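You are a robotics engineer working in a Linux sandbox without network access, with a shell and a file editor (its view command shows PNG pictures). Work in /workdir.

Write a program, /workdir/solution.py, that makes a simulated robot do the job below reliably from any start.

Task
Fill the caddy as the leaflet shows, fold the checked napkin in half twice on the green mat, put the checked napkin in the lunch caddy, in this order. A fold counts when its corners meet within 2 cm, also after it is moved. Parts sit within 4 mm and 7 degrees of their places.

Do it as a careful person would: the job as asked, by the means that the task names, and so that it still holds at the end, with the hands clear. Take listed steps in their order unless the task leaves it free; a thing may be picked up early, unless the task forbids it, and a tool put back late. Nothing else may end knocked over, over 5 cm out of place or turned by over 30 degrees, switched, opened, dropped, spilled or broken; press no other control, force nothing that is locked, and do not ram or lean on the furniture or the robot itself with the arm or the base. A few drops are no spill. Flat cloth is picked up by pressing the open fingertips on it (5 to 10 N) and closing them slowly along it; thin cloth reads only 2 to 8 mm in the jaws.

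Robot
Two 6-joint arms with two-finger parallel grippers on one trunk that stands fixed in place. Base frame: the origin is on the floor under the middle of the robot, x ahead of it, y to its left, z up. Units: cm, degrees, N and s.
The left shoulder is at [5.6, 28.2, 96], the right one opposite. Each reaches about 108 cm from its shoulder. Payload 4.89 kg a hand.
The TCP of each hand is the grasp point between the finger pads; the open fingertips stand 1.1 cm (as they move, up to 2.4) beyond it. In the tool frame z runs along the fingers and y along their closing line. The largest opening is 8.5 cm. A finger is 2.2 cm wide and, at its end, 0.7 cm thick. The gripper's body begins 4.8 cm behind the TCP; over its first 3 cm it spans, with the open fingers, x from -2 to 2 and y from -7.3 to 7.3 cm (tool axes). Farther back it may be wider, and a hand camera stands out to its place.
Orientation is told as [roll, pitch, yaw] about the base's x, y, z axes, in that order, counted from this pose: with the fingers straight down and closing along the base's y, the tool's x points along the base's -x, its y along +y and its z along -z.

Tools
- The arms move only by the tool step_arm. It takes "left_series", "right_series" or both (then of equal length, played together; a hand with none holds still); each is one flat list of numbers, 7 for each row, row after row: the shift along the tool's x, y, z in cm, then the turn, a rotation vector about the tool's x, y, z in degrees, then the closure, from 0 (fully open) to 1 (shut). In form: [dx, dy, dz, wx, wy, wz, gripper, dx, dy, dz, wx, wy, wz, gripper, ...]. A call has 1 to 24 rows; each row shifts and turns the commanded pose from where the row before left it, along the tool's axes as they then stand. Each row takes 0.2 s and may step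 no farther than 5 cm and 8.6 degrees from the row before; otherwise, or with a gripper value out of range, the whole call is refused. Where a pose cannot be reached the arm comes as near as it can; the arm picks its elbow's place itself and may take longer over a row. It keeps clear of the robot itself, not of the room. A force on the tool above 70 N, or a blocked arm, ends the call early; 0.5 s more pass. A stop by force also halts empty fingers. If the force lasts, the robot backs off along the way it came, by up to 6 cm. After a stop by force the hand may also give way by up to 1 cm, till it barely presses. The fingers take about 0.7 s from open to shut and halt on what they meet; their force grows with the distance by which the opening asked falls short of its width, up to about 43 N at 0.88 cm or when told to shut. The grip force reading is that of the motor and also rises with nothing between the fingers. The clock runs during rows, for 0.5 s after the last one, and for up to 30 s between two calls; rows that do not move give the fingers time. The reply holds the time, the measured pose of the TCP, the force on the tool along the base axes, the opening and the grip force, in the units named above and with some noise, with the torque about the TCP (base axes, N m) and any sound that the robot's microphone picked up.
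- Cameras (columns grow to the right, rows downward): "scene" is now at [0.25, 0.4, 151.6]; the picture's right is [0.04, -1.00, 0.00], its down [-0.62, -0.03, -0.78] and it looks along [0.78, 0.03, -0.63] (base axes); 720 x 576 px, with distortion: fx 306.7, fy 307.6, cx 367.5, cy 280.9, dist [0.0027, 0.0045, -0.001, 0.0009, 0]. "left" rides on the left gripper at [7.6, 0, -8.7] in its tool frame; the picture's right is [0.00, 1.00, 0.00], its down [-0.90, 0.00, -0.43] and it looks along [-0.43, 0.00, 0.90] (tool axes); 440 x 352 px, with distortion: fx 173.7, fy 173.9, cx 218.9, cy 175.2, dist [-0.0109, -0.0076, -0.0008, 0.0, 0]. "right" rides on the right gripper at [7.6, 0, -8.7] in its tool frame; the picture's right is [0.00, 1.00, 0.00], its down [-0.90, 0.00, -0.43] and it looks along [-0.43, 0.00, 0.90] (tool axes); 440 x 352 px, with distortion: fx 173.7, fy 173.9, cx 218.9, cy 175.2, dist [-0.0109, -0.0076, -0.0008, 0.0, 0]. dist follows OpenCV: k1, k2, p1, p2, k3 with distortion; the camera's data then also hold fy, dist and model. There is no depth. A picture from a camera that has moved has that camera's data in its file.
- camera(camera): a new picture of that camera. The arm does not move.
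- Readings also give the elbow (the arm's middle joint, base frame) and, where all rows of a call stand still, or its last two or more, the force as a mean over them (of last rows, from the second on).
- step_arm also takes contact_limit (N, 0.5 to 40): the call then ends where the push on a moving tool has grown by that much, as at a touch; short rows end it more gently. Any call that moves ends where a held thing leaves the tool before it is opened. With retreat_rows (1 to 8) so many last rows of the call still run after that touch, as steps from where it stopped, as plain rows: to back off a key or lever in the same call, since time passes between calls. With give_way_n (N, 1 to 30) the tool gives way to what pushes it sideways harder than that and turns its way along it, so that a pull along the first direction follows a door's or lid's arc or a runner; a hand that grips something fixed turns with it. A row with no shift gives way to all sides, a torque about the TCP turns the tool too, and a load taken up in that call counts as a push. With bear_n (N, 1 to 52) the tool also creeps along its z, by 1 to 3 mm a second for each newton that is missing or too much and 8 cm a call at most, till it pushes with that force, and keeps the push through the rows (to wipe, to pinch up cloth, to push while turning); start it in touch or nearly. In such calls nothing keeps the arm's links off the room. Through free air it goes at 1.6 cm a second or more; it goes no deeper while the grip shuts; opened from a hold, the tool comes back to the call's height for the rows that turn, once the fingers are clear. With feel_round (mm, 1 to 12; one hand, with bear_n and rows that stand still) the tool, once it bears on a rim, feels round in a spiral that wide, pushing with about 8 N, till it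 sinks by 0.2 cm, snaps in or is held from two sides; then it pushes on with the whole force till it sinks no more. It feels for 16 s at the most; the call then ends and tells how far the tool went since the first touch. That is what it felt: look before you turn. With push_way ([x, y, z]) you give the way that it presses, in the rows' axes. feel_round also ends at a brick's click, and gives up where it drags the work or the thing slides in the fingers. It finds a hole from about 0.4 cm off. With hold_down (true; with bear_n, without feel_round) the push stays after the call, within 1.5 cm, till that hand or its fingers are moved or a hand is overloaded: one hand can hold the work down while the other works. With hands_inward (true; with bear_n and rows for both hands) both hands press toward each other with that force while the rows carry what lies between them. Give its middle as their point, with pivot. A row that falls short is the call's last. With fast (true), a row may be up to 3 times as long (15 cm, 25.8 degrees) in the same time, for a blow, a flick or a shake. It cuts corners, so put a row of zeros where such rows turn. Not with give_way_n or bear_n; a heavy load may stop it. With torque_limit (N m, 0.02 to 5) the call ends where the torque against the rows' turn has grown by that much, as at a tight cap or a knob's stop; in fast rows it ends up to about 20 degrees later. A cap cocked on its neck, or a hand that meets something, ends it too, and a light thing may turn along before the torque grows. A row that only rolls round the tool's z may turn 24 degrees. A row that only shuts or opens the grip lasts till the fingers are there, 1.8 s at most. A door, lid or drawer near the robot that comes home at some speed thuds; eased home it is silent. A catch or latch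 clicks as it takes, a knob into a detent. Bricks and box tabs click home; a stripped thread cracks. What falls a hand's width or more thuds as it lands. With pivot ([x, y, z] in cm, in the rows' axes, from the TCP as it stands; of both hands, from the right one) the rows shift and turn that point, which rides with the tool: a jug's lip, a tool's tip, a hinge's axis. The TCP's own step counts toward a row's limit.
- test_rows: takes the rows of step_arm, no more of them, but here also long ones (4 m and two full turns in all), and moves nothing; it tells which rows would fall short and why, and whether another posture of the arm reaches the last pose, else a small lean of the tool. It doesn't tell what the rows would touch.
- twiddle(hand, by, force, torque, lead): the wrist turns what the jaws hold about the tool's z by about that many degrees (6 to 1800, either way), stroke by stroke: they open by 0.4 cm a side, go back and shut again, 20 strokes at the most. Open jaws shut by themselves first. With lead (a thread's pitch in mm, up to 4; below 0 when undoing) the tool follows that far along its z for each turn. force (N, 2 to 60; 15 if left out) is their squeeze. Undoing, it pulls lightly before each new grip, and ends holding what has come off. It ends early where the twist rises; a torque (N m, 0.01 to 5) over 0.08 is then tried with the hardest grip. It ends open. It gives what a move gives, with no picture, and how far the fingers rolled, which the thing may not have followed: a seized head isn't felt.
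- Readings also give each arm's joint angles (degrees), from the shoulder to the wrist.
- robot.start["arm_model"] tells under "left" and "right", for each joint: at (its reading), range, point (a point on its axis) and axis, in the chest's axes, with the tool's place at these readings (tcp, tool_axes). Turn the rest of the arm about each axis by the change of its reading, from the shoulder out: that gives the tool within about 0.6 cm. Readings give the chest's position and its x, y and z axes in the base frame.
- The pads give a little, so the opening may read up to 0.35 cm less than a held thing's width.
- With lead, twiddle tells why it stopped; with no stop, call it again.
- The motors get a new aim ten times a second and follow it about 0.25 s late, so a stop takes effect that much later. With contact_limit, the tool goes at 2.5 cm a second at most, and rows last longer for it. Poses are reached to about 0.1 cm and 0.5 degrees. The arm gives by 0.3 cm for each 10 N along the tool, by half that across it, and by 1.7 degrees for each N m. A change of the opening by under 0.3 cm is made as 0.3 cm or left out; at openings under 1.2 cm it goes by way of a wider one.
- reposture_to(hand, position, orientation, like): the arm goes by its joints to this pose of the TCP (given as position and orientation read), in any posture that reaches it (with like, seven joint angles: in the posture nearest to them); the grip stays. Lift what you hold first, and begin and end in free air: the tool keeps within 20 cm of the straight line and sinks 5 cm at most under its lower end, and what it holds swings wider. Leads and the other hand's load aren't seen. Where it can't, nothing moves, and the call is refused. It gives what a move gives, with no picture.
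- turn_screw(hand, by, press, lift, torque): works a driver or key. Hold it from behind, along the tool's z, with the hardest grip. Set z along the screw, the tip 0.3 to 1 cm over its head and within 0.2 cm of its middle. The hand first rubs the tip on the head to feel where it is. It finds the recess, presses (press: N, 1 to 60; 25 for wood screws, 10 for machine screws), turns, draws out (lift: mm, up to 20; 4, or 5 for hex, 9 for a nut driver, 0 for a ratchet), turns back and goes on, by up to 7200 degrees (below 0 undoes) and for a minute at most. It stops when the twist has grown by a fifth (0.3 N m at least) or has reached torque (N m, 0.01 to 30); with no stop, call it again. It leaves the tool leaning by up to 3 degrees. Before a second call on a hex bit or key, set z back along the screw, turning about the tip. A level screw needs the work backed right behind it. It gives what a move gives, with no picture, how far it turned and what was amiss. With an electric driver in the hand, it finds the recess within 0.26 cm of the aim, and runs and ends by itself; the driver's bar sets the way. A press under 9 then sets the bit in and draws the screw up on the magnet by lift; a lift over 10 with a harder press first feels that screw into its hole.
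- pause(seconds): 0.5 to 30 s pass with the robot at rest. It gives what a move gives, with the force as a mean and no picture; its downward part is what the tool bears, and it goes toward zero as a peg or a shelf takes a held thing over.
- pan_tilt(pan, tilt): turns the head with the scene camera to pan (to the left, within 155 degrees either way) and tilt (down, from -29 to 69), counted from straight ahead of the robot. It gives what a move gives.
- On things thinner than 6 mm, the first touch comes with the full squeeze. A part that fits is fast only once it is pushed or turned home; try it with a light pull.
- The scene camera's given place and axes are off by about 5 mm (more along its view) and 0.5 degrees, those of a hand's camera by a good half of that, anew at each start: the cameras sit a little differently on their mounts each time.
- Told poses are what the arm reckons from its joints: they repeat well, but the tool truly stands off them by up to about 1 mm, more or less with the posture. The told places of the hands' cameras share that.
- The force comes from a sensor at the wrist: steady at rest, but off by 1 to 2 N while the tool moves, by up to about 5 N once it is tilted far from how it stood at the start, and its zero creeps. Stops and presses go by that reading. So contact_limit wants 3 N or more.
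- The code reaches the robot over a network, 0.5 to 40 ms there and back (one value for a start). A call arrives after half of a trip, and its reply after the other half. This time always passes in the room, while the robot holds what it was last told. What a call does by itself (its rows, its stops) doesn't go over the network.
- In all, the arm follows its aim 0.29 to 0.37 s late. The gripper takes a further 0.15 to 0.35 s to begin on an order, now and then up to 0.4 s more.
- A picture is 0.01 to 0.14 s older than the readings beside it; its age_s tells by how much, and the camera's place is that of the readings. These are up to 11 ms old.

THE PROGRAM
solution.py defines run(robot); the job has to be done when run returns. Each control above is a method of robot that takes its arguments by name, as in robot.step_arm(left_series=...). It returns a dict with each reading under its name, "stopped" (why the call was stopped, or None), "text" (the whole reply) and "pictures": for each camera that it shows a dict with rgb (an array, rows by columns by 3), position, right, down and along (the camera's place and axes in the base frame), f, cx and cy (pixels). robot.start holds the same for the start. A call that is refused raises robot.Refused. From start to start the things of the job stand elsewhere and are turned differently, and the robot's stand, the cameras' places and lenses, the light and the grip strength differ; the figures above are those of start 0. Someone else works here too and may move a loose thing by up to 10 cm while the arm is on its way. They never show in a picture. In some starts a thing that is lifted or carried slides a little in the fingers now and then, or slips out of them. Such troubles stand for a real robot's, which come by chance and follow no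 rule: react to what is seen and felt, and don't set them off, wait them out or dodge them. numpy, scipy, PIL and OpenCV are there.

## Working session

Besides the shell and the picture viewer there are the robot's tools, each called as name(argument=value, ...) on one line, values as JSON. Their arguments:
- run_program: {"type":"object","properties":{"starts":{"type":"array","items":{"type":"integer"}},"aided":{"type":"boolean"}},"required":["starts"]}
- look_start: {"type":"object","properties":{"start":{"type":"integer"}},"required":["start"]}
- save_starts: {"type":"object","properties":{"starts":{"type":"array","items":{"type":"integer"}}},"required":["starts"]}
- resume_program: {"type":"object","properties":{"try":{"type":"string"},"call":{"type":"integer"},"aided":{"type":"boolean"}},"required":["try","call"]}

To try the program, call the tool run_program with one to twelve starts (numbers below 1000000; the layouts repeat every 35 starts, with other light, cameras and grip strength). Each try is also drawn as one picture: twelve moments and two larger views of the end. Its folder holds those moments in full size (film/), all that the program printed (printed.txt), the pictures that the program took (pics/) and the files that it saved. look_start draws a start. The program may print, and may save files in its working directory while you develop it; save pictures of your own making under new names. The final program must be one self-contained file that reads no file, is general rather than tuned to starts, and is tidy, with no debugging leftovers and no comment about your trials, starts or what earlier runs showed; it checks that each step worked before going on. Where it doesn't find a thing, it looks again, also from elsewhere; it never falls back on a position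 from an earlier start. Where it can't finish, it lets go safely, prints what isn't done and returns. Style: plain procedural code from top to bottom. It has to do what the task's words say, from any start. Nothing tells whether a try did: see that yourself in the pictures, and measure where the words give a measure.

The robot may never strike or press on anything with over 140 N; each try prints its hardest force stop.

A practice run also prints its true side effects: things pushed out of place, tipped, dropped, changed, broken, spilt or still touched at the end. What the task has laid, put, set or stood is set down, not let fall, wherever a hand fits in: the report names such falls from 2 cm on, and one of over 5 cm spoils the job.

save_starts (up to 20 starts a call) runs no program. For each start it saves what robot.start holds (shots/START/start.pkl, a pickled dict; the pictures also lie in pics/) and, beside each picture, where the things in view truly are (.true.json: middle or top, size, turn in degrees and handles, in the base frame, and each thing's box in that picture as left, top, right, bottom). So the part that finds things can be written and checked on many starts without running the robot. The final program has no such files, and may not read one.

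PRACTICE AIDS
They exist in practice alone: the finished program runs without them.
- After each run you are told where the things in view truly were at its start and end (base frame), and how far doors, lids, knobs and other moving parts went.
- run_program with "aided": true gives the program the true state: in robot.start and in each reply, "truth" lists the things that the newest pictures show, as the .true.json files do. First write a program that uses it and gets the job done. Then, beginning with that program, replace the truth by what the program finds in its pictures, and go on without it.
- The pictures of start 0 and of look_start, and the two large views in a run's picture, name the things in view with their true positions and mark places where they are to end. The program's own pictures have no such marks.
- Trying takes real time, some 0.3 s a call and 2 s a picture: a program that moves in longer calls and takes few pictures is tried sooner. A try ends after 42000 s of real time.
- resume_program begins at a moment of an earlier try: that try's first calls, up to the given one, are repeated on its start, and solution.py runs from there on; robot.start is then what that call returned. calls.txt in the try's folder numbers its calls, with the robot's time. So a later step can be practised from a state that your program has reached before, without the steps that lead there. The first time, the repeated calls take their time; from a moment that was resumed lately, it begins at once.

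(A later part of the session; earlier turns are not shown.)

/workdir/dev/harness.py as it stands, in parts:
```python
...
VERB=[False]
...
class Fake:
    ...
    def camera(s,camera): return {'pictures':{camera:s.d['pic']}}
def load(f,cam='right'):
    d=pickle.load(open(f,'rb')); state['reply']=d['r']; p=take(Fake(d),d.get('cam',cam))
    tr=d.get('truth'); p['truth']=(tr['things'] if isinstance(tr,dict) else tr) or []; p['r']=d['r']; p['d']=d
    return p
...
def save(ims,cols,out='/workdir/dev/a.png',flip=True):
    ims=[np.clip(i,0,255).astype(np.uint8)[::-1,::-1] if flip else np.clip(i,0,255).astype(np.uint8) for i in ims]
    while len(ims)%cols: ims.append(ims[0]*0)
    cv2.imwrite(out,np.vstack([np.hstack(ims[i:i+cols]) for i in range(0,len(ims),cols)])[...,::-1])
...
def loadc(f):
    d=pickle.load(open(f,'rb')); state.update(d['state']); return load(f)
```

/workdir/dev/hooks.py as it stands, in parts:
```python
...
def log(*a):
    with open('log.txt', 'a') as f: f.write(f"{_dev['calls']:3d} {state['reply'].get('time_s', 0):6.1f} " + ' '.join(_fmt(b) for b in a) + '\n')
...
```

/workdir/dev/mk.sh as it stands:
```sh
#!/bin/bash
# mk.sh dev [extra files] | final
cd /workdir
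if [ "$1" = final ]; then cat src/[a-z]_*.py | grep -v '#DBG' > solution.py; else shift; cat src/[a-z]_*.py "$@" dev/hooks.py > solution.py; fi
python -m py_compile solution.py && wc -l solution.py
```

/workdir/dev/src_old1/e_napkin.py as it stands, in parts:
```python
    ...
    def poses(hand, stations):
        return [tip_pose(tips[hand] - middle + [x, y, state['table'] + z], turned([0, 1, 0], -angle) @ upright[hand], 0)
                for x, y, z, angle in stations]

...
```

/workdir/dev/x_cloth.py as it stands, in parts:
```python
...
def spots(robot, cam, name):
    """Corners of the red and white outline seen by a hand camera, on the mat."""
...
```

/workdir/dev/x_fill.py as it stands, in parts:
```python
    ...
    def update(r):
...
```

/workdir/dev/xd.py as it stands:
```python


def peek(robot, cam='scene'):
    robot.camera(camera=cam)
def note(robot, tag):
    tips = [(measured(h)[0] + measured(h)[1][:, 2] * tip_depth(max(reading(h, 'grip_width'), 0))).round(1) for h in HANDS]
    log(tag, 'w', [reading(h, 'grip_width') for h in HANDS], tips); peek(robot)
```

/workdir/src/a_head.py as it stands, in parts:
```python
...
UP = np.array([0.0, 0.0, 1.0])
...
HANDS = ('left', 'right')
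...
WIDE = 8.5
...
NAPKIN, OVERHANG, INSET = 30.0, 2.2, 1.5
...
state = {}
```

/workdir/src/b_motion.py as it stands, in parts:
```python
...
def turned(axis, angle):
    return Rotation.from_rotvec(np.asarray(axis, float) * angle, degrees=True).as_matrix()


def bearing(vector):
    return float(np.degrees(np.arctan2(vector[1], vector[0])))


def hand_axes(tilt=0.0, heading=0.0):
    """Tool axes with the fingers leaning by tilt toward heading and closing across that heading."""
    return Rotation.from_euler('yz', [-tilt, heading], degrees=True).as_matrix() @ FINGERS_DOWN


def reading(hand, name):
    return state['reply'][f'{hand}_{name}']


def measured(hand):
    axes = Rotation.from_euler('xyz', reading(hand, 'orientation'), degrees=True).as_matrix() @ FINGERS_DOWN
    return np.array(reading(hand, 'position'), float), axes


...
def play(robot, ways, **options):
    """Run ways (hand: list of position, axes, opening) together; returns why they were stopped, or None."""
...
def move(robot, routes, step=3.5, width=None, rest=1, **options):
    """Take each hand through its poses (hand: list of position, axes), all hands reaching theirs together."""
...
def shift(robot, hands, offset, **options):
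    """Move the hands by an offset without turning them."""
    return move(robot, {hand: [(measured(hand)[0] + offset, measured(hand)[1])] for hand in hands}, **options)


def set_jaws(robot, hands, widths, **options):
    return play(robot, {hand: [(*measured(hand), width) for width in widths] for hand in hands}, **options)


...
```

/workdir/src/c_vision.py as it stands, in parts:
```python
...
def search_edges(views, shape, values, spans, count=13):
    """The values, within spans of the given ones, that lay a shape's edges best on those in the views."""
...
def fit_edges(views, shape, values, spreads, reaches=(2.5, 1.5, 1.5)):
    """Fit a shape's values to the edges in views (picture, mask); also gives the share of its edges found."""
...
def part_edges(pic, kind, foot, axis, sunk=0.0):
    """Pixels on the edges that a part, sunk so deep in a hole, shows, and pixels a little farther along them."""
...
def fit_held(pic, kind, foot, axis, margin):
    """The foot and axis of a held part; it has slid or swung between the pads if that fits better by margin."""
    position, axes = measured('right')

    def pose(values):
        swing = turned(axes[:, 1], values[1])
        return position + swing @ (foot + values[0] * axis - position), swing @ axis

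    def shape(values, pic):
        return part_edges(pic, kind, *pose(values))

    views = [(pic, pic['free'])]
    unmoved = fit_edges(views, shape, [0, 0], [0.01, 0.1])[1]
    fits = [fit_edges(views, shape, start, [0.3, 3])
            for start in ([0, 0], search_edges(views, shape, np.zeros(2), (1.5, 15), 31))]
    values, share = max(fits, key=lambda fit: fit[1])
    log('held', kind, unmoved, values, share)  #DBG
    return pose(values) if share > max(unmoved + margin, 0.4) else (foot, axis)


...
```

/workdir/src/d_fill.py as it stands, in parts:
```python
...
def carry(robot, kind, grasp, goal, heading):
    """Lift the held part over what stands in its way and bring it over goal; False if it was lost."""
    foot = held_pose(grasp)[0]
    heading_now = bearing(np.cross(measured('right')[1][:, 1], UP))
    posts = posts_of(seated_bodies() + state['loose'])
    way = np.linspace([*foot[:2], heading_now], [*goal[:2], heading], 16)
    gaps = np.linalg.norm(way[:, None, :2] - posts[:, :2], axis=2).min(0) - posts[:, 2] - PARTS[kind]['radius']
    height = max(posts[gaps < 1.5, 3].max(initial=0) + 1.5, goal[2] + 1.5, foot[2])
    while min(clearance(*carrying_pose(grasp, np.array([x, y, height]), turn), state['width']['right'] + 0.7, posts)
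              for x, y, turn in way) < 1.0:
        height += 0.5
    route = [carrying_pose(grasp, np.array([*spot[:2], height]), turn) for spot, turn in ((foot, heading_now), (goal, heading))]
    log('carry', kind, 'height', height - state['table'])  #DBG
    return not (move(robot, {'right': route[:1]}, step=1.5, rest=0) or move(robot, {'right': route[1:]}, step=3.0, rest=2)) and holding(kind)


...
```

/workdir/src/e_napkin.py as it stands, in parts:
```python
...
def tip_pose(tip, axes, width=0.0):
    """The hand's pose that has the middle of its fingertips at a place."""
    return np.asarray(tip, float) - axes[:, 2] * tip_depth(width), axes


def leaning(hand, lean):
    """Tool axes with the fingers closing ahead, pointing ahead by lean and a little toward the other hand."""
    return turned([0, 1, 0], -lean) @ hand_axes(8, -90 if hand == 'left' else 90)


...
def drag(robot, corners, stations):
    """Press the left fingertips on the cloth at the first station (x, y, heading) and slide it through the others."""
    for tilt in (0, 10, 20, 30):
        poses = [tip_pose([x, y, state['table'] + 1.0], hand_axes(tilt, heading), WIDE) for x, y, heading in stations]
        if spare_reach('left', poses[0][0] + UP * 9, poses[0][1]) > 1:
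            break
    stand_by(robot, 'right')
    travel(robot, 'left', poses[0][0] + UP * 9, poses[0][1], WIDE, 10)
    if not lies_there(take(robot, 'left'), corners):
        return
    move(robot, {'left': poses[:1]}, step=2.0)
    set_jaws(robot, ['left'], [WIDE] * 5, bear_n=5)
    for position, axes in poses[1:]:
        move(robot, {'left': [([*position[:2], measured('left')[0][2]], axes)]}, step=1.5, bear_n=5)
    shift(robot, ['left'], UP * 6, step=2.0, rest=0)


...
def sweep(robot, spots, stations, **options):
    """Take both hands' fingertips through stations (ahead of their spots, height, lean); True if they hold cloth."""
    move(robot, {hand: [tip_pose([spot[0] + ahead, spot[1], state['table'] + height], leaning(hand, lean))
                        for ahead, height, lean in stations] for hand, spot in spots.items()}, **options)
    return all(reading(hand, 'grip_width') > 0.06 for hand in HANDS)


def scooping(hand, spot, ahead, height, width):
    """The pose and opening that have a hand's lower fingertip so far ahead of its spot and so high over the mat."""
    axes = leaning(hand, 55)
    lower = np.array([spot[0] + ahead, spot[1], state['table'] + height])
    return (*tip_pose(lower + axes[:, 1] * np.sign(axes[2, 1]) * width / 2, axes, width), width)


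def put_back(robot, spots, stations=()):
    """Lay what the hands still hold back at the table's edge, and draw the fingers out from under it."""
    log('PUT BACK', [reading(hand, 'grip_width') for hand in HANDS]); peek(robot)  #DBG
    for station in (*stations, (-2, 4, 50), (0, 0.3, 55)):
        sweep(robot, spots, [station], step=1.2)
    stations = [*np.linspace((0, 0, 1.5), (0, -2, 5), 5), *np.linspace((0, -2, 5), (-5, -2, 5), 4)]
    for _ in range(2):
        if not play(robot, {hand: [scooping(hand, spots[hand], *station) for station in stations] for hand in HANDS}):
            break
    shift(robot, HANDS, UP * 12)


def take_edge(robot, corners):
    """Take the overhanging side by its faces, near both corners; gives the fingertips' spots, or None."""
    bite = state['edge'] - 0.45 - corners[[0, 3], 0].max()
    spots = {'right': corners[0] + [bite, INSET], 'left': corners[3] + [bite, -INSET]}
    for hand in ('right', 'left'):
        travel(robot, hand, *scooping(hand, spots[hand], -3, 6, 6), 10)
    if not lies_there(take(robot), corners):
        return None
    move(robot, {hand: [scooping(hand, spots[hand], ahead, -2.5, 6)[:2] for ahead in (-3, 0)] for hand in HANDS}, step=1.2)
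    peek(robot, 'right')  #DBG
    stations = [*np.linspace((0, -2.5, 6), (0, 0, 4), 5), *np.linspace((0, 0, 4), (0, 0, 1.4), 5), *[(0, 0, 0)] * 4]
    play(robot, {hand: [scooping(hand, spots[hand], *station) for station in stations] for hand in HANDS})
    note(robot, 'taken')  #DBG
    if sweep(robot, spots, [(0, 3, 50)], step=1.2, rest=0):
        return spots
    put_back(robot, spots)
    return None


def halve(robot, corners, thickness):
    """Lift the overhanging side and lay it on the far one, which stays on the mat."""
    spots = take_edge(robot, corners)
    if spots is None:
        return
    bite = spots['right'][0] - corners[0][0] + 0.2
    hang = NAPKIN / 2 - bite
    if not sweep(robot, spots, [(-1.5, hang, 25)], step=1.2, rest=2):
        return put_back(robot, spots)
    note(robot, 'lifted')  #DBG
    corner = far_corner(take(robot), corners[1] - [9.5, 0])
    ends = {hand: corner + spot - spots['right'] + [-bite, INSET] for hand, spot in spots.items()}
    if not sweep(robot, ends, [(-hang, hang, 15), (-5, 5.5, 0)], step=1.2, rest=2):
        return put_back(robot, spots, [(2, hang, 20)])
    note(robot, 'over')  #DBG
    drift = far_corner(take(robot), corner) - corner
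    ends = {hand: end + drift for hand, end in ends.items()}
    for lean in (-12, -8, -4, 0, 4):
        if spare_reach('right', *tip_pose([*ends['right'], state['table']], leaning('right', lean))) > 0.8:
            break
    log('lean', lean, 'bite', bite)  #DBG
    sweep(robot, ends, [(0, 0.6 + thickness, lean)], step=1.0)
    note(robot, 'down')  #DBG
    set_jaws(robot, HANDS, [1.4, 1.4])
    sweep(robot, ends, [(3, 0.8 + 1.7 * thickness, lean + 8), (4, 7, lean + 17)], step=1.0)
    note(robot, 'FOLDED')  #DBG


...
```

```bash
cd /workdir; grep STRAYED runs/024_start53/log.txt | head -1; cat > dev/stage.py <<'E'
import sys,re,numpy as np
np.set_printoptions(precision=1,suppress=True,linewidth=200,sign=' ')
for d in sys.argv[1:]:
    print('==',d); tag=None; k=0
    for l in open(d+'/log.txt'):
        w=l.split()
        if len(w)>3 and w[3]=='w': tag=w[2]; k+=tag=='taken'
        if 'true napkin' in l and tag:
            n=[float(x) for x in re.findall(r'-?\d+\.\d+',l.split('true napkin')[1])]
            c=np.array(n[:12]).reshape(4,3)
            if tag=='FOLDED' and k==1: print('  fold1 top-bottom L',c[0]-c[3],'R',c[1]-c[2],'top',round(n[12]-74,1))
            elif tag in('FOLDED','STOWED') or (tag=='taken' and k>1): print('  ',tag.ljust(6),*[c[i]-c[3] for i in (0,1,2)],'x',c[3,0],'top',round(n[12]-74,1),'all',n[-1] if n[-1]<9 else '')
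            tag=None
E
python dev/stage.py runs/024_start*
```

```text
183  329.0 STRAYED left [-3.01  0.02  1.48] (left hand out of reach, approached as far as the arm can: row 7 (row 7: the arm would meet the robot's body; short by 0.4 cm and 0.0 degrees))
== runs/024_start36
  fold1 top-bottom L [-0.5 -0.3  0.5] R [-1.   0.2  0.1] top 0.8
   taken  [-0.4  0.5  0.5] [-29.4   0.9   1.3] [-29.5  -0.1   1.3] x 86.0 top 2.0 all 
   FOLDED [ 0.1  0.6  0.6] [-0.2  1.2  0.7] [-0.2  0.2  0.7] x 77.3 top 2.5 all 1.4
   taken  [-0.1 -0.5  0.1] [ 0.1 -0.9 -0.1] [ 0.3  0.4 -0.1] x 56.1 top 1.8 all 1.32
   STOWED [ 0.1 -0.5  0.1] [ 0.6 -0.9  0.5] [ 0.6  0.4  0.3] x 66.4 top 2.7 all 1.32
== runs/024_start37
  fold1 top-bottom L [-0.2 -0.1  0.1] R [-0.4 -0.1  0.2] top 0.8
   taken  [-0.2  0.2  0.1] [-29.6   0.2   1.7] [-29.5  -0.2   1.6] x 85.7 top 1.9 all 
   FOLDED [ 0.2  0.2  0. ] [ 0.3  0.5  0.1] [ 0.1  0.1  0.3] x 77.1 top 2.9 all 0.59
   taken  [-0.1 -0.1  0.1] [-0.2 -0.1  0.2] [ 0.1  0.7  0. ] x 56.5 top 2.8 all 0.88
   STOWED [ 0.1 -0.1  0.1] [ 0.  -0.3  0.4] [ 0.4  0.8  0.5] x 66.5 top 3.3 all 1.17
== runs/024_start38
  fold1 top-bottom L [-0.1 -0.2  0.1] R [-0.7  0.   0.9] top 0.9
   taken  [-0.2  0.2  0.1] [-29.6   0.9   1.3] [-29.6   0.3   1.3] x 85.5 top 1.8 all 
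   FOLDED [ 0.3  0.2  0. ] [ 0.2  1.1  0.9] [ 0.1  0.7  0.9] x 76.3 top 2.9 all 1.44
   taken  [-0.1 -0.2  0.2] [-0.1 -1.   0.2] [ 0.  -0.5  0.2] x 55.8 top 2.3 all 1.02
   STOWED [ 0.  -0.1  0. ] [ 0.  -1.1  0.5] [-0.1 -0.4  0.5] x 66.5 top 3.0 all 1.21
== runs/024_start39
  fold1 top-bottom L [-0.3  0.   0.1] R [-0.2  0.1  0.1] top 0.7
   taken  [ 0.   0.3  0.1] [-29.4  -0.1   1.7] [-29.5  -0.3   1.7] x 90.6 top 2.2 all 
   FOLDED [ 0.1  0.2  0. ] [ 1.   0.4  0.1] [ 0.9  0.2  0.1] x 81.1 top 2.9 all 1.08
   taken  [-0.1 -0.2  0.1] [-0.8 -0.4  0.6] [-0.8  0.   0.7] x 61.5 top 2.1 all 1.08
   STOWED [-0.1  0.   0. ] [-1.1 -0.5  0. ] [-1.   0.1  0.1] x 71.8 top 2.9 all 1.21
== runs/024_start41
  fold1 top-bottom L [-0.8  0.1  0.1] R [-0.3  0.4  0.7] top 0.8
   taken  [ 0.2  1.   0.2] [-28.9   0.8   1.5] [-29.2   0.6   1.7] x 85.4 top 2.2 all 
   FOLDED [ 0.4  1.   0.1] [ 0.4  0.6  0.2] [ 0.6  0.3  0.2] x 76.7 top 3.4 all 1.08
   taken  [-0.3 -0.9  0.2] [-0.4 -0.5  0.3] [-0.5  0.   0.4] x 56.8 top 2.6 all 0.97
   STOWED [-0.1 -0.8  0.1] [ 0.1 -0.4  0.1] [-0.1  0.   0.1] x 66.9 top 3.3 all 0.81
== runs/024_start43
  fold1 top-bottom L [-0.2 -0.2  0.1] R [-1.   0.4  0.9] top 0.9
   taken  [-0.2  0.4  0.1] [-29.6   0.9   1.2] [-29.7   0.    1.3] x 90.8 top 2.0 all 
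   FOLDED [ 0.1  0.4  0. ] [-0.8  1.5  0.1] [-0.7  0.8  0.1] x 82.9 top 2.4 all 1.7
   taken  [-0.1 -0.3  0.1] [ 0.7 -1.2 -0.4] [ 0.7 -0.1 -0.4] x 61.0 top 2.1 all 1.45
   STOWED [ 0.  -0.2  0. ] [ 1.2 -1.2  0.3] [ 1.1 -0.2  0.2] x 71.7 top 2.9 all 1.72
== runs/024_start46
  fold1 top-bottom L [-0.2 -0.1  0.1] R [-0.5  0.2  0.3] top 1.0
   taken  [-0.1  0.3  0.1] [-29.4   0.8   1.6] [-29.5   0.2   1.5] x 85.5 top 2.0 all 
   FOLDED [ 0.2  0.3  0. ] [ 0.   1.1  0.1] [-0.3  0.6  1.1] x 76.7 top 3.0 all 1.29
   taken  [-0.1 -0.2  0.1] [ 0.3 -0.9 -0.1] [ 0.5  0.1 -0.2] x 56.2 top 2.2 all 1.02
   STOWED [-0.3 -0.3  0. ] [ 0.4 -0.9  0.1] [ 0.6  0.1  0.1] x 66.4 top 2.6 all 1.02
== runs/024_start53
  fold1 top-bottom L [-0.3 -0.2  0.1] R [-0.3  0.   0.2] top 0.8
   taken  [-0.1  0.3  0.1] [-29.5   0.1   1.6] [-29.4  -0.2   1.5] x 85.7 top 1.6 all 
   FOLDED [ 0.3  0.4  0.1] [ 0.3  0.6  0.3] [ 0.   0.3  0.3] x 77.3 top 2.5 all 0.73
   taken  [-0.2 -0.1  0.2] [-0.1 -0.1  0.2] [ 0.2  0.5  0. ] x 55.9 top 1.9 all 0.75
   STOWED [ 0.  -0.2  0. ] [ 0.2 -0.4  0.4] [ 0.5  0.3  0.5] x 66.4 top 3.0 all 0.87
```

```bash
cd /workdir; cp runs/024_start46/c145.pkl dev/moments/s46.pkl; cat > dev/x6.py <<'E'


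def truth_c(robot):
    for t in (lambda tr: tr['things'] if isinstance(tr, dict) else tr)(robot.r.camera(camera='scene').get('truth') or []):
        if t['name'] == 'checked napkin': return np.array(t['own_corners'])[:, :2]
def restore(robot):
    import glob, pickle
    t = robot.start['time_s']
    for f in sorted(glob.glob('/workdir/dev/moments/*.pkl')):
        d = pickle.load(open(f, 'rb'))
        if abs(d['r']['time_s'] - t) < 0.3:
            state.update(d['state']); state['reply'] = robot.start; state['seated'] = 9
            return
    raise SystemExit('no moment')
def show(tag):
    log('   ', tag, reading('left', 'position'), reading('left', 'force'), [l for l in state['reply']['text'].split('\n') if ': [' not in l and len(l) > 30])
def run(robot):
    restore(robot)
    c = truth_c(robot)
    for mode, force, d in (('old', 5, (-3, 0)), ('one', 5, (-3, 0)), ('one', 9, (-3, 0)), ('hold', 5, (-3, 0)), ('hold', 9, (-3, 0)), ('one', 5, (2, 0)), ('one', 9, (2, 0)), ('old', 9, (2, 0)), ('one', 14, (-2, 0))):
        p, A = tip_pose([*(c.mean(0) - [7, 0]), state['table'] + 1.0], hand_axes(), WIDE)
        move(robot, {'left': [(p + UP * 3, A), (p, A)]}, step=2.0); show('above')
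        goal = lambda z: np.array([p[0] + d[0], p[1] + d[1], z])
        if mode == 'one':
            play(robot, {'left': [(p, A, WIDE)] * 6 + [(p + (goal(p[2]) - p) * s, A, WIDE) for s in (0.33, 0.66, 1, 1)]}, bear_n=force); show('dragged')
        else:
            extra = dict(hold_down=True) if mode == 'hold' else {}
            set_jaws(robot, ['left'], [WIDE] * 5, bear_n=force, **extra); show('pressed')
            move(robot, {'left': [(goal(measured('left')[0][2]), A)]}, step=1.5, bear_n=force); show('dragged')
        shift(robot, ['left'], UP * 3, step=2.0, rest=0)
        n = truth_c(robot); log(mode, force, d, 'moved', (n - c).mean(0), 'turn', bearing(n[2] - n[1]) - bearing(c[2] - c[1])); c = n
E
dev/mk.sh dev dev/xd.py dev/x6.py
```

```text
1263 solution.py
```

resume_program(try="runs/024_start46", call=144, aided=true)

```text
start 46: the program ran to its end; ended at 319 s after 41 calls; force stops 0; side effects: none; picture: runs/025_start46/film.png
truly, at the start (base frame, cm): salt shaker middle [65.8, -4.5, 77.3], turned -69.0 degrees; pepper shaker middle [87.1, -5.2, 77.3], turned -85.0 degrees; dill shaker middle [79.4, 1.3, 77.3], turned -102.0 degrees; match safe middle [72.5, -49.5, 77.8], turned -93.0 degrees; oil bottle middle [78.1, -39.2, 78.8], turned -87.0 degrees; enamel cup middle [70.3, 4.8, 76.5], turned -118.0 degrees; enamel cup middle [77.6, -6.5, 76.5], turned -80.0 degrees; enamel cup middle [67.7, -42.7, 76.5], turned -69.0 degrees; enamel cup middle [78.9, -47.1, 76.5], turned -85.0 degrees; checked napkin middle [92.0, 19.0, 74.0], its own corners [[77.0, 33.9, 74.2], [77.0, 4.0, 74.0], [107.0, 4.0, 74.0], [107.0, 34.0, 74.0]], 100% lying open; green mat top [102.5, -11.5, 74.0], turned -90.0 degrees; lunch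 caddy top [74.2, -23.0, 74.6], turned -90.0 degrees; lunch caddy middle [80.5, -23.0, 76.0], turned -90.0 degrees
truly, at the end (base frame, cm): salt shaker middle [88.4, -14.9, 77.9], turned -69.0 degrees; pepper shaker middle [88.5, -20.3, 77.9], turned -87.0 degrees; dill shaker middle [88.4, -25.6, 77.9], turned -102.0 degrees; match safe middle [88.4, -31.0, 78.4], turned -94.0 degrees; oil bottle middle [94.6, -30.3, 79.4], turned -112.0 degrees; enamel cup middle [94.5, -15.6, 77.1], turned -118.0 degrees; enamel cup middle [94.5, -23.0, 81.2], turned -95.0 degrees; enamel cup middle [94.5, -22.9, 77.1], turned -70.0 degrees; enamel cup middle [94.5, -15.6, 81.2], turned -114.0 degrees; checked napkin middle [82.9, 18.6, 74.0], its own corners [[68.0, 33.6, 74.2], [67.7, 3.7, 74.0], [97.7, 3.5, 74.0], [98.0, 33.5, 74.0]], 100% lying open; green mat top [102.5, -11.5, 74.0], turned -90.0 degrees; lunch caddy top [74.2, -23.0, 74.6], turned -90.0 degrees; lunch caddy middle [80.5, -23.0, 76.0], turned -90.0 degrees; spool rung middle [104.0, 37.0, 77.7], turned -180.0 degrees; parts holder middle [101.5, 42.0, 75.6], turned -90.0 degrees; spool rung middle [109.0, 37.0, 77.7], turned -180.0 degrees
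```

```bash
cd /workdir; cut -c1-250 $(ls -d runs/* | tail -1)/log.txt
```

```text
  1  273.6     above (84.99 19.03 76.14) (1.60 0.30 0.90) ()
  2  275.2     pressed (85.01 19.01 75.75) (0.30 -0.30 1.10) ()
  3  276.6     dragged (81.99 18.91 75.28) (1.60 -0.30 1.80) ()
  4  277.6 old 5 (-3 0) moved [0. 0.] turn 0.00
  5  279.2     above (84.94 19.00 76.20) (1.50 -0.20 0.20) ()
  6  281.8     dragged (82.07 18.95 75.27) (2.40 0.60 5.80) ()
  7  282.8 one 5 (-3 0) moved [-2.9   0.05] turn 0.57
  8  284.3     above (82.11 19.07 76.18) (1.10 0.00 1.40) ()
  9  286.9     dragged (79.22 19.00 75.21) (2.90 -0.60 8.90) ()
 10  287.9 one 9 (-3 0) moved [-2.95 -0.1 ] turn -0.00
 11  289.4     above (79.12 18.97 76.22) (1.50 0.30 0.50) ()
 12  291.0     pressed (79.12 18.92 75.34) (1.20 -0.10 0.40) ()
 13  292.2     dragged (76.24 18.90 75.24) (2.40 -0.40 5.60) ()
 14  293.2 hold 5 (-3 0) moved [-2.45 -0.15] turn -0.95
 15  294.6     above (76.78 18.83 76.22) (1.20 0.50 0.60) ()
 16  296.2     pressed (76.77 18.82 75.22) (-2.00 0.20 10.60) ()
 17  297.6     dragged (73.83 18.80 75.25) (3.20 -0.70 9.20) ()
 18  298.6 hold 9 (-3 0) moved [-2.9  -0.05] turn -0.19
 19  300.1     above (73.80 18.74 76.19) (0.80 -0.30 1.80) ()
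 20  302.7     dragged (75.85 18.75 75.26) (0.20 0.60 2.80) ()
 21  303.7 one 5 (2 0) moved [0.05 0.  ] turn 0.00
 22  305.4     above (73.86 18.70 76.22) (1.20 -0.20 0.40) ()
 23  308.0     dragged (75.89 18.69 75.24) (-1.50 0.00 10.00) ()
 24  309.0 one 9 (2 0) moved [ 1.95 -0.05] turn 0.19
 25  310.4     above (75.80 18.71 76.19) (1.50 0.90 0.40) ()
 26  312.0     pressed (75.85 18.71 75.22) (-1.00 0.40 7.10) ()
 27  313.2     dragged (77.83 18.69 75.24) (-2.50 -0.20 8.30) ()
 28  314.3 old 9 (2 0) moved [ 1.9  -0.03] turn 0.00
 29  315.7     above (77.72 18.72 76.19) (1.00 -0.10 0.70) ()
 30  318.3     dragged (75.89 18.59 75.10) (3.80 0.50 13.10) ()
 31  319.2 STOP stopped in row 2 (left hand): the held thing left the tool; the commanded pose is now the measured one
 31  319.2 one 14 (-2 0) moved [-1.85 -0.08] turn -0.00
 31  319.2 END real 121.98
```

```bash
cd /workdir; grep -H -E 'STOP|HEARD' runs/015_*/log.txt runs/013_*/log.txt runs/014_*/log.txt | cut -c1-150; python - <<'E'
s=open('src/e_napkin.py').read()
s=s.replace("""    set_jaws(robot, ['left'], [WIDE] * 5, bear_n=5)
    for position, axes in poses[1:]:
        move(robot, {'left': [([*position[:2], measured('left')[0][2]], axes)]}, step=1.5, bear_n=5)
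""","""    shift(robot, ['left'], UP * -1.8, step=0.25, rest=0, contact_limit=4)
    set_jaws(robot, ['left'], [WIDE] * 3, bear_n=8)
    log('pressed', reading('left', 'position'), reading('left', 'force'))  #DBG
    for position, axes in poses[1:]:
        move(robot, {'left': [([*position[:2], measured('left')[0][2]], axes)]}, step=1.5, bear_n=8)
""")
s=s.replace("axes = leaning(hand, 55)","axes = leaning(hand, 52)").replace("(0, 0.3, 55)","(0, 0.3, 52)")
s=s.replace("""    move(robot, {hand: [scooping(hand, spots[hand], ahead, -2.5, 6)[:2] for ahead in (-3, 0)] for hand in HANDS}, step=1.2)
""","""    for leg in ([(-3, -1.3)], [(-1.8, -2.6), (0, -2.6)]):
        move(robot, {hand: [scooping(hand, spots[hand], *place, 6)[:2] for place in leg] for hand in HANDS}, step=1.2)
""").replace("np.linspace((0, -2.5, 6), (0, 0, 4), 5)","np.linspace((0, -2.6, 6), (0, 0, 4), 5)")
s=s.replace("bite = spots['right'][0] - corners[0][0] + 0.2","bite = spots['right'][0] - corners[0][0]")
s=s.replace("[-bite, INSET] for hand","[-bite, INSET - 0.2] for hand")
s=s.replace("""    set_jaws(robot, HANDS, [1.4, 1.4])
    sweep(robot, ends, [(3, 0.8 + 1.7 * thickness, lean + 8), (4, 7, lean + 17)], step=1.0)
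""","""    set_jaws(robot, HANDS, [1.8, 1.8])
    note(robot, 'open')  #DBG
    sweep(robot, ends, [(1.5, 3 + thickness, lean + 4), (2.5, 8, lean + 10)], step=1.0)
""")
open('src/e_napkin.py','w').write(s)
s=open('src/c_vision.py').read()
s=s.replace("""    fits = [fit_edges(views, shape, start, [0.3, 3])
            for start in ([0, 0], search_edges(views, shape, np.zeros(2), (1.5, 15), 31))]
""","""    starts = [search_edges(views, shape, np.array([slide, 0]), (0.9, 15), 25) for slide in (-0.2, -1.8)]
    fits = [fit_edges(views, shape, start, [0.3, 3]) for start in [np.zeros(2)] + starts]
""")
open('src/c_vision.py','w').write(s)
s=open('src/d_fill.py').read()
s=s.replace("posts[gaps < 1.5, 3].max(initial=0) + 1.5, goal[2] + 1.5, foot[2])","posts[gaps < 1.5, 3].max(initial=0) + 2.6, goal[2] + 1.5, foot[2])")
open('src/d_fill.py','w').write(s)
E
cat > dev/t16.py <<'E'
exec(open('/workdir/dev/harness.py').read())
VERB[0]=True
p=loadc('runs/024_start43/c091.pkl')
pos,A=measured('right')
foot=pos-UP*5.6
print(fit_held(p,'salt',foot,UP,0.2), foot)
save([p['rgb'],loadc('runs/024_start43/c116.pkl')['rgb']],2)
E
python dev/t16.py
```

```text
runs/015_start100/log.txt: 23   39.5 STOP stopped in row 6 (right hand): the held thing left the tool; the commanded pose is now the measured one
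runs/015_start101/log.txt: 64  121.2 STOP stopped in row 8 (right hand): the held thing left the tool; the commanded pose is now the measured one
runs/015_start101/log.txt:115  225.1 STOP stopped in row 8 (right hand): the held thing left the tool; the commanded pose is now the measured one
runs/015_start101/log.txt:130  254.0 STOP stopped in row 4 (right hand): the held thing left the tool; the commanded pose is now the measured one
runs/015_start11/log.txt: 80  146.2 HEARD (heard: thud)
runs/015_start11/log.txt: 80  148.0 STOP stopped in row 3 (right hand): the held thing left the tool; the commanded pose is now the measured one
runs/015_start18/log.txt:104  185.2 STOP stopped in row 5 (right hand): the held thing left the tool; the commanded pose is now the measured one
held salt 0.325 [0.56 8.79] 0.45
(array([ 93.36, -10.19,  79.41]), array([0., 0., 1.])) [ 93.36 -10.19  79.41]grep: runs/013_*/log.txt: No such file or directory
grep: runs/014_*/log.txt: No such file or directory
```

View /workdir/dev/a.png

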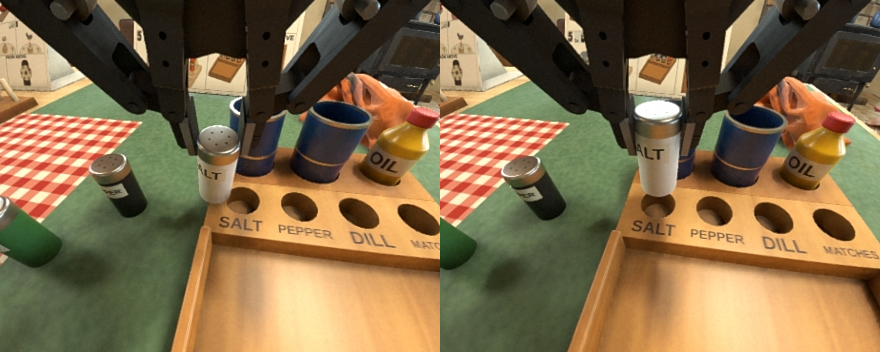

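```bash
cd /workdir; cat > dev/t16.py <<'E'
exec(open('/workdir/dev/harness.py').read())
VERB[0]=True
p=loadc('runs/024_start43/c091.pkl')
position,axes=measured('right'); foot=position-UP*5.6; axis=UP
print([t for t in p['truth'] if t['name']=='salt shaker'], position, reading('right','grip_width'))
def pose(values):
    swing = turned(axes[:, 1], values[1])
    return position + swing @ (foot + values[0] * axis - position), swing @ axis
def shape(values, pic): return part_edges(pic, 'salt', *pose(values))
views=[(p,p['free'])]
ims=[]
for st in ([-1.9,0],[-1.9,5],[-1.9,-5],[-1.9,9]):
    v,s=fit_edges(views,shape,st,[0.3,3]); print(st,v,s, pose(v)[0]+3.35*pose(v)[1])
    im=cv2.resize(p['rgb']*(0.5+0.5*p['free'][...,None]),None,fx=3,fy=3)
    for q in shape(v,p)[0]: cv2.circle(im,(int(q[0]*3+1),int(q[1]*3+1)),2,(255,0,255),-1)
    ims.append(im[380:760,500:820])
print(search_edges(views, shape, np.array([-1.8, 0]), (0.9, 15), 25))
save(ims,4)
E
python dev/t16.py
```

```text
[{'name': 'salt shaker', 'centre': [93.5, -9.9, 80.8], 'size': [3.2, 3.2, 6.7], 'yaw': -124.0, 'tilt': 9, 'foot_top_z': [77.1, 84.4]}] [ 93.36 -10.19  85.01] 3.11
[-1.9, 0] [-1.99 -2.03] 0.3076923076923077 [ 93.51 -10.16  80.77]
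[-1.9, 5] [-1.79  5.14] 0.2 [ 93.   -10.25  80.98]
[-1.9, -5] [-2.17 -7.09] 0.33962264150943394 [ 93.9  -10.09  80.63]
[-1.9, 9] [-1.66 12.77] 0.3333333333333333 [ 92.51 -10.34  81.2 ]
[ -2.33 -15.  ]
```

View /workdir/dev/a.png

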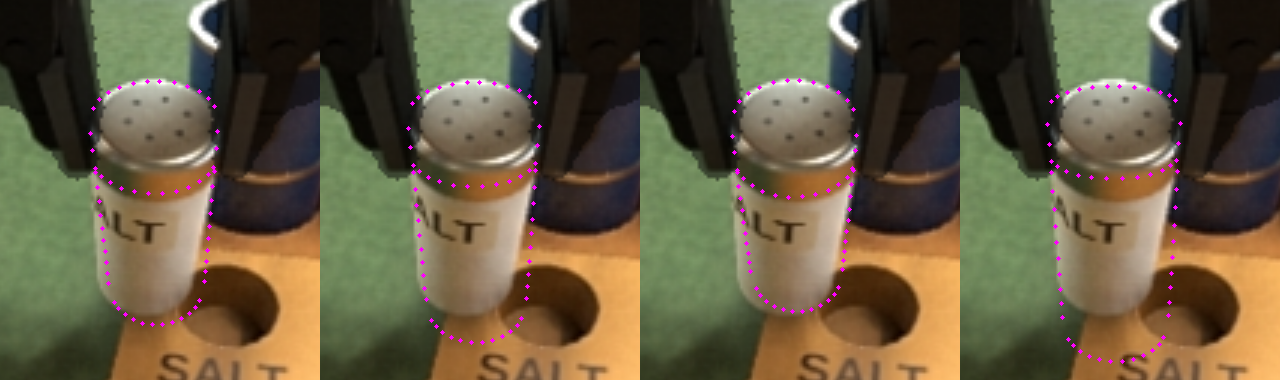

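```bash
cd /workdir; for s in 100 101 11 18; do echo == $s; grep -B2 -A14 'STOP' runs/015_start$s/log.txt | grep -E 'carry|STOP|true|LOOSE|grip|HEARD' | cut -c1-200; done; grep -h -E 'side effects' runs/015_start1*/printed.txt | head
```

```text
== 100
 22   37.8 grip 5.40 31.70
 22   37.8 carry cup height 8.20
 23   39.5 STOP stopped in row 6 (right hand): the held thing left the tool; the commanded pose is now the measured one
 31   51.0 LOOSE ((cup [71.38 12.04] 1.00) (oil [ 80.35 -30.5 ] 1.00) (matches [ 72.54 -37.01] 1.00) (cup [78.32  3.22] 1.00) (salt [67.14  3.97] 1.00) (cup [ 66.84 -29.48] 1.00) (pepper [85.93  3.86]
== 101
 63  119.0 grip 5.33 35.90
 63  119.0 carry cup height 11.20
 64  121.2 STOP stopped in row 8 (right hand): the held thing left the tool; the commanded pose is now the measured one
 71  133.0 LOOSE ((matches [ 74.08 -44.52] 1.00) (oil [ 86.72 -35.3 ] 1.00) (dill [83.18  6.42] 1.00) (salt [77.86  1.75] 1.00) (cup [90.68  4.9 ] 1.00) (pepper [94.69  0.42] 1.00))
 75  144.0    true cup (90.70 4.50 76.50) rel [ 0.   -0.3  -2.48] tilt 0 yaw -107.00
113  221.6 carry oil height 5.52
115  225.1 STOP stopped in row 8 (right hand): the held thing left the tool; the commanded pose is now the measured one
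124  239.4 LOOSE ((matches [ 74.07 -44.52] 1.00) (oil [ 91.62 -35.66] 1.00) (dill [83.2   6.42] 1.00) (salt [77.86  1.73] 1.00) (pepper [94.73  0.42] 1.00))
128  250.2    true oil (91.60 -35.90 78.80) rel [ 0.09 -0.15 -1.69] tilt 0 yaw -82.00
129  252.6 grip 3.84 22.50
129  252.6 carry oil height 5.40
130  254.0 STOP stopped in row 4 (right hand): the held thing left the tool; the commanded pose is now the measured one
138  266.0 LOOSE ((matches [ 74.08 -44.53] 1.00) (oil [ 91.21 -35.82] 1.00) (dill [83.19  6.37] 1.00) (salt [77.85  1.73] 1.00) (pepper [94.75  0.41] 1.00))
142  276.9    true oil (91.20 -36.00 78.80) rel [ 0.05 -0.14 -1.79] tilt 0 yaw -79.00
== 11
 77  140.7 carry oil height 11.20
 80  146.2 HEARD (heard: thud)
 80  148.0 STOP stopped in row 3 (right hand): the held thing left the tool; the commanded pose is now the measured one
 89  160.8 LOOSE ((matches [ 72.38 -49.57] 1.00) (oil [70.26  2.54] 1.00) (dill [79.18  1.21] 1.00) (salt [65.75 -4.62] 1.00) (pepper [86.91 -5.34] 1.00))
 93  170.2    true oil (70.40 2.70 78.80) rel [ 0.28  0.12 -1.93] tilt 0 yaw -117.00
== 18
103  183.5 grip 3.11 20.50
103  183.5 carry salt height 6.00
104  185.2 STOP stopped in row 5 (right hand): the held thing left the tool; the commanded pose is now the measured one
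112  197.6 LOOSE ((matches [ 72.68 -30.06] 1.00) (dill [77.24 21.51] 1.00) (pepper [88.99 14.37] 1.00) (salt [71.53 12.85] 1.00))
116  207.1    true salt (71.50 13.00 77.40) rel [-0.02  0.17 -2.35] tilt 0 yaw -95.00
```

```bash
cd /workdir; cat > dev/ev.sh <<'E'
#!/bin/bash
for d in "$@"; do echo "== $d $(tail -1 $d/printed.txt)"; grep -E 'STOP|STRAYED.*\(.+\)|RETRY|HEARD|SET ASIDE|OTHER|PUT BACK|END' $d/log.txt | cut -c1-150; done
E
chmod +x dev/ev.sh; dev/mk.sh dev dev/xd.py
```

```text
1236 solution.py
```

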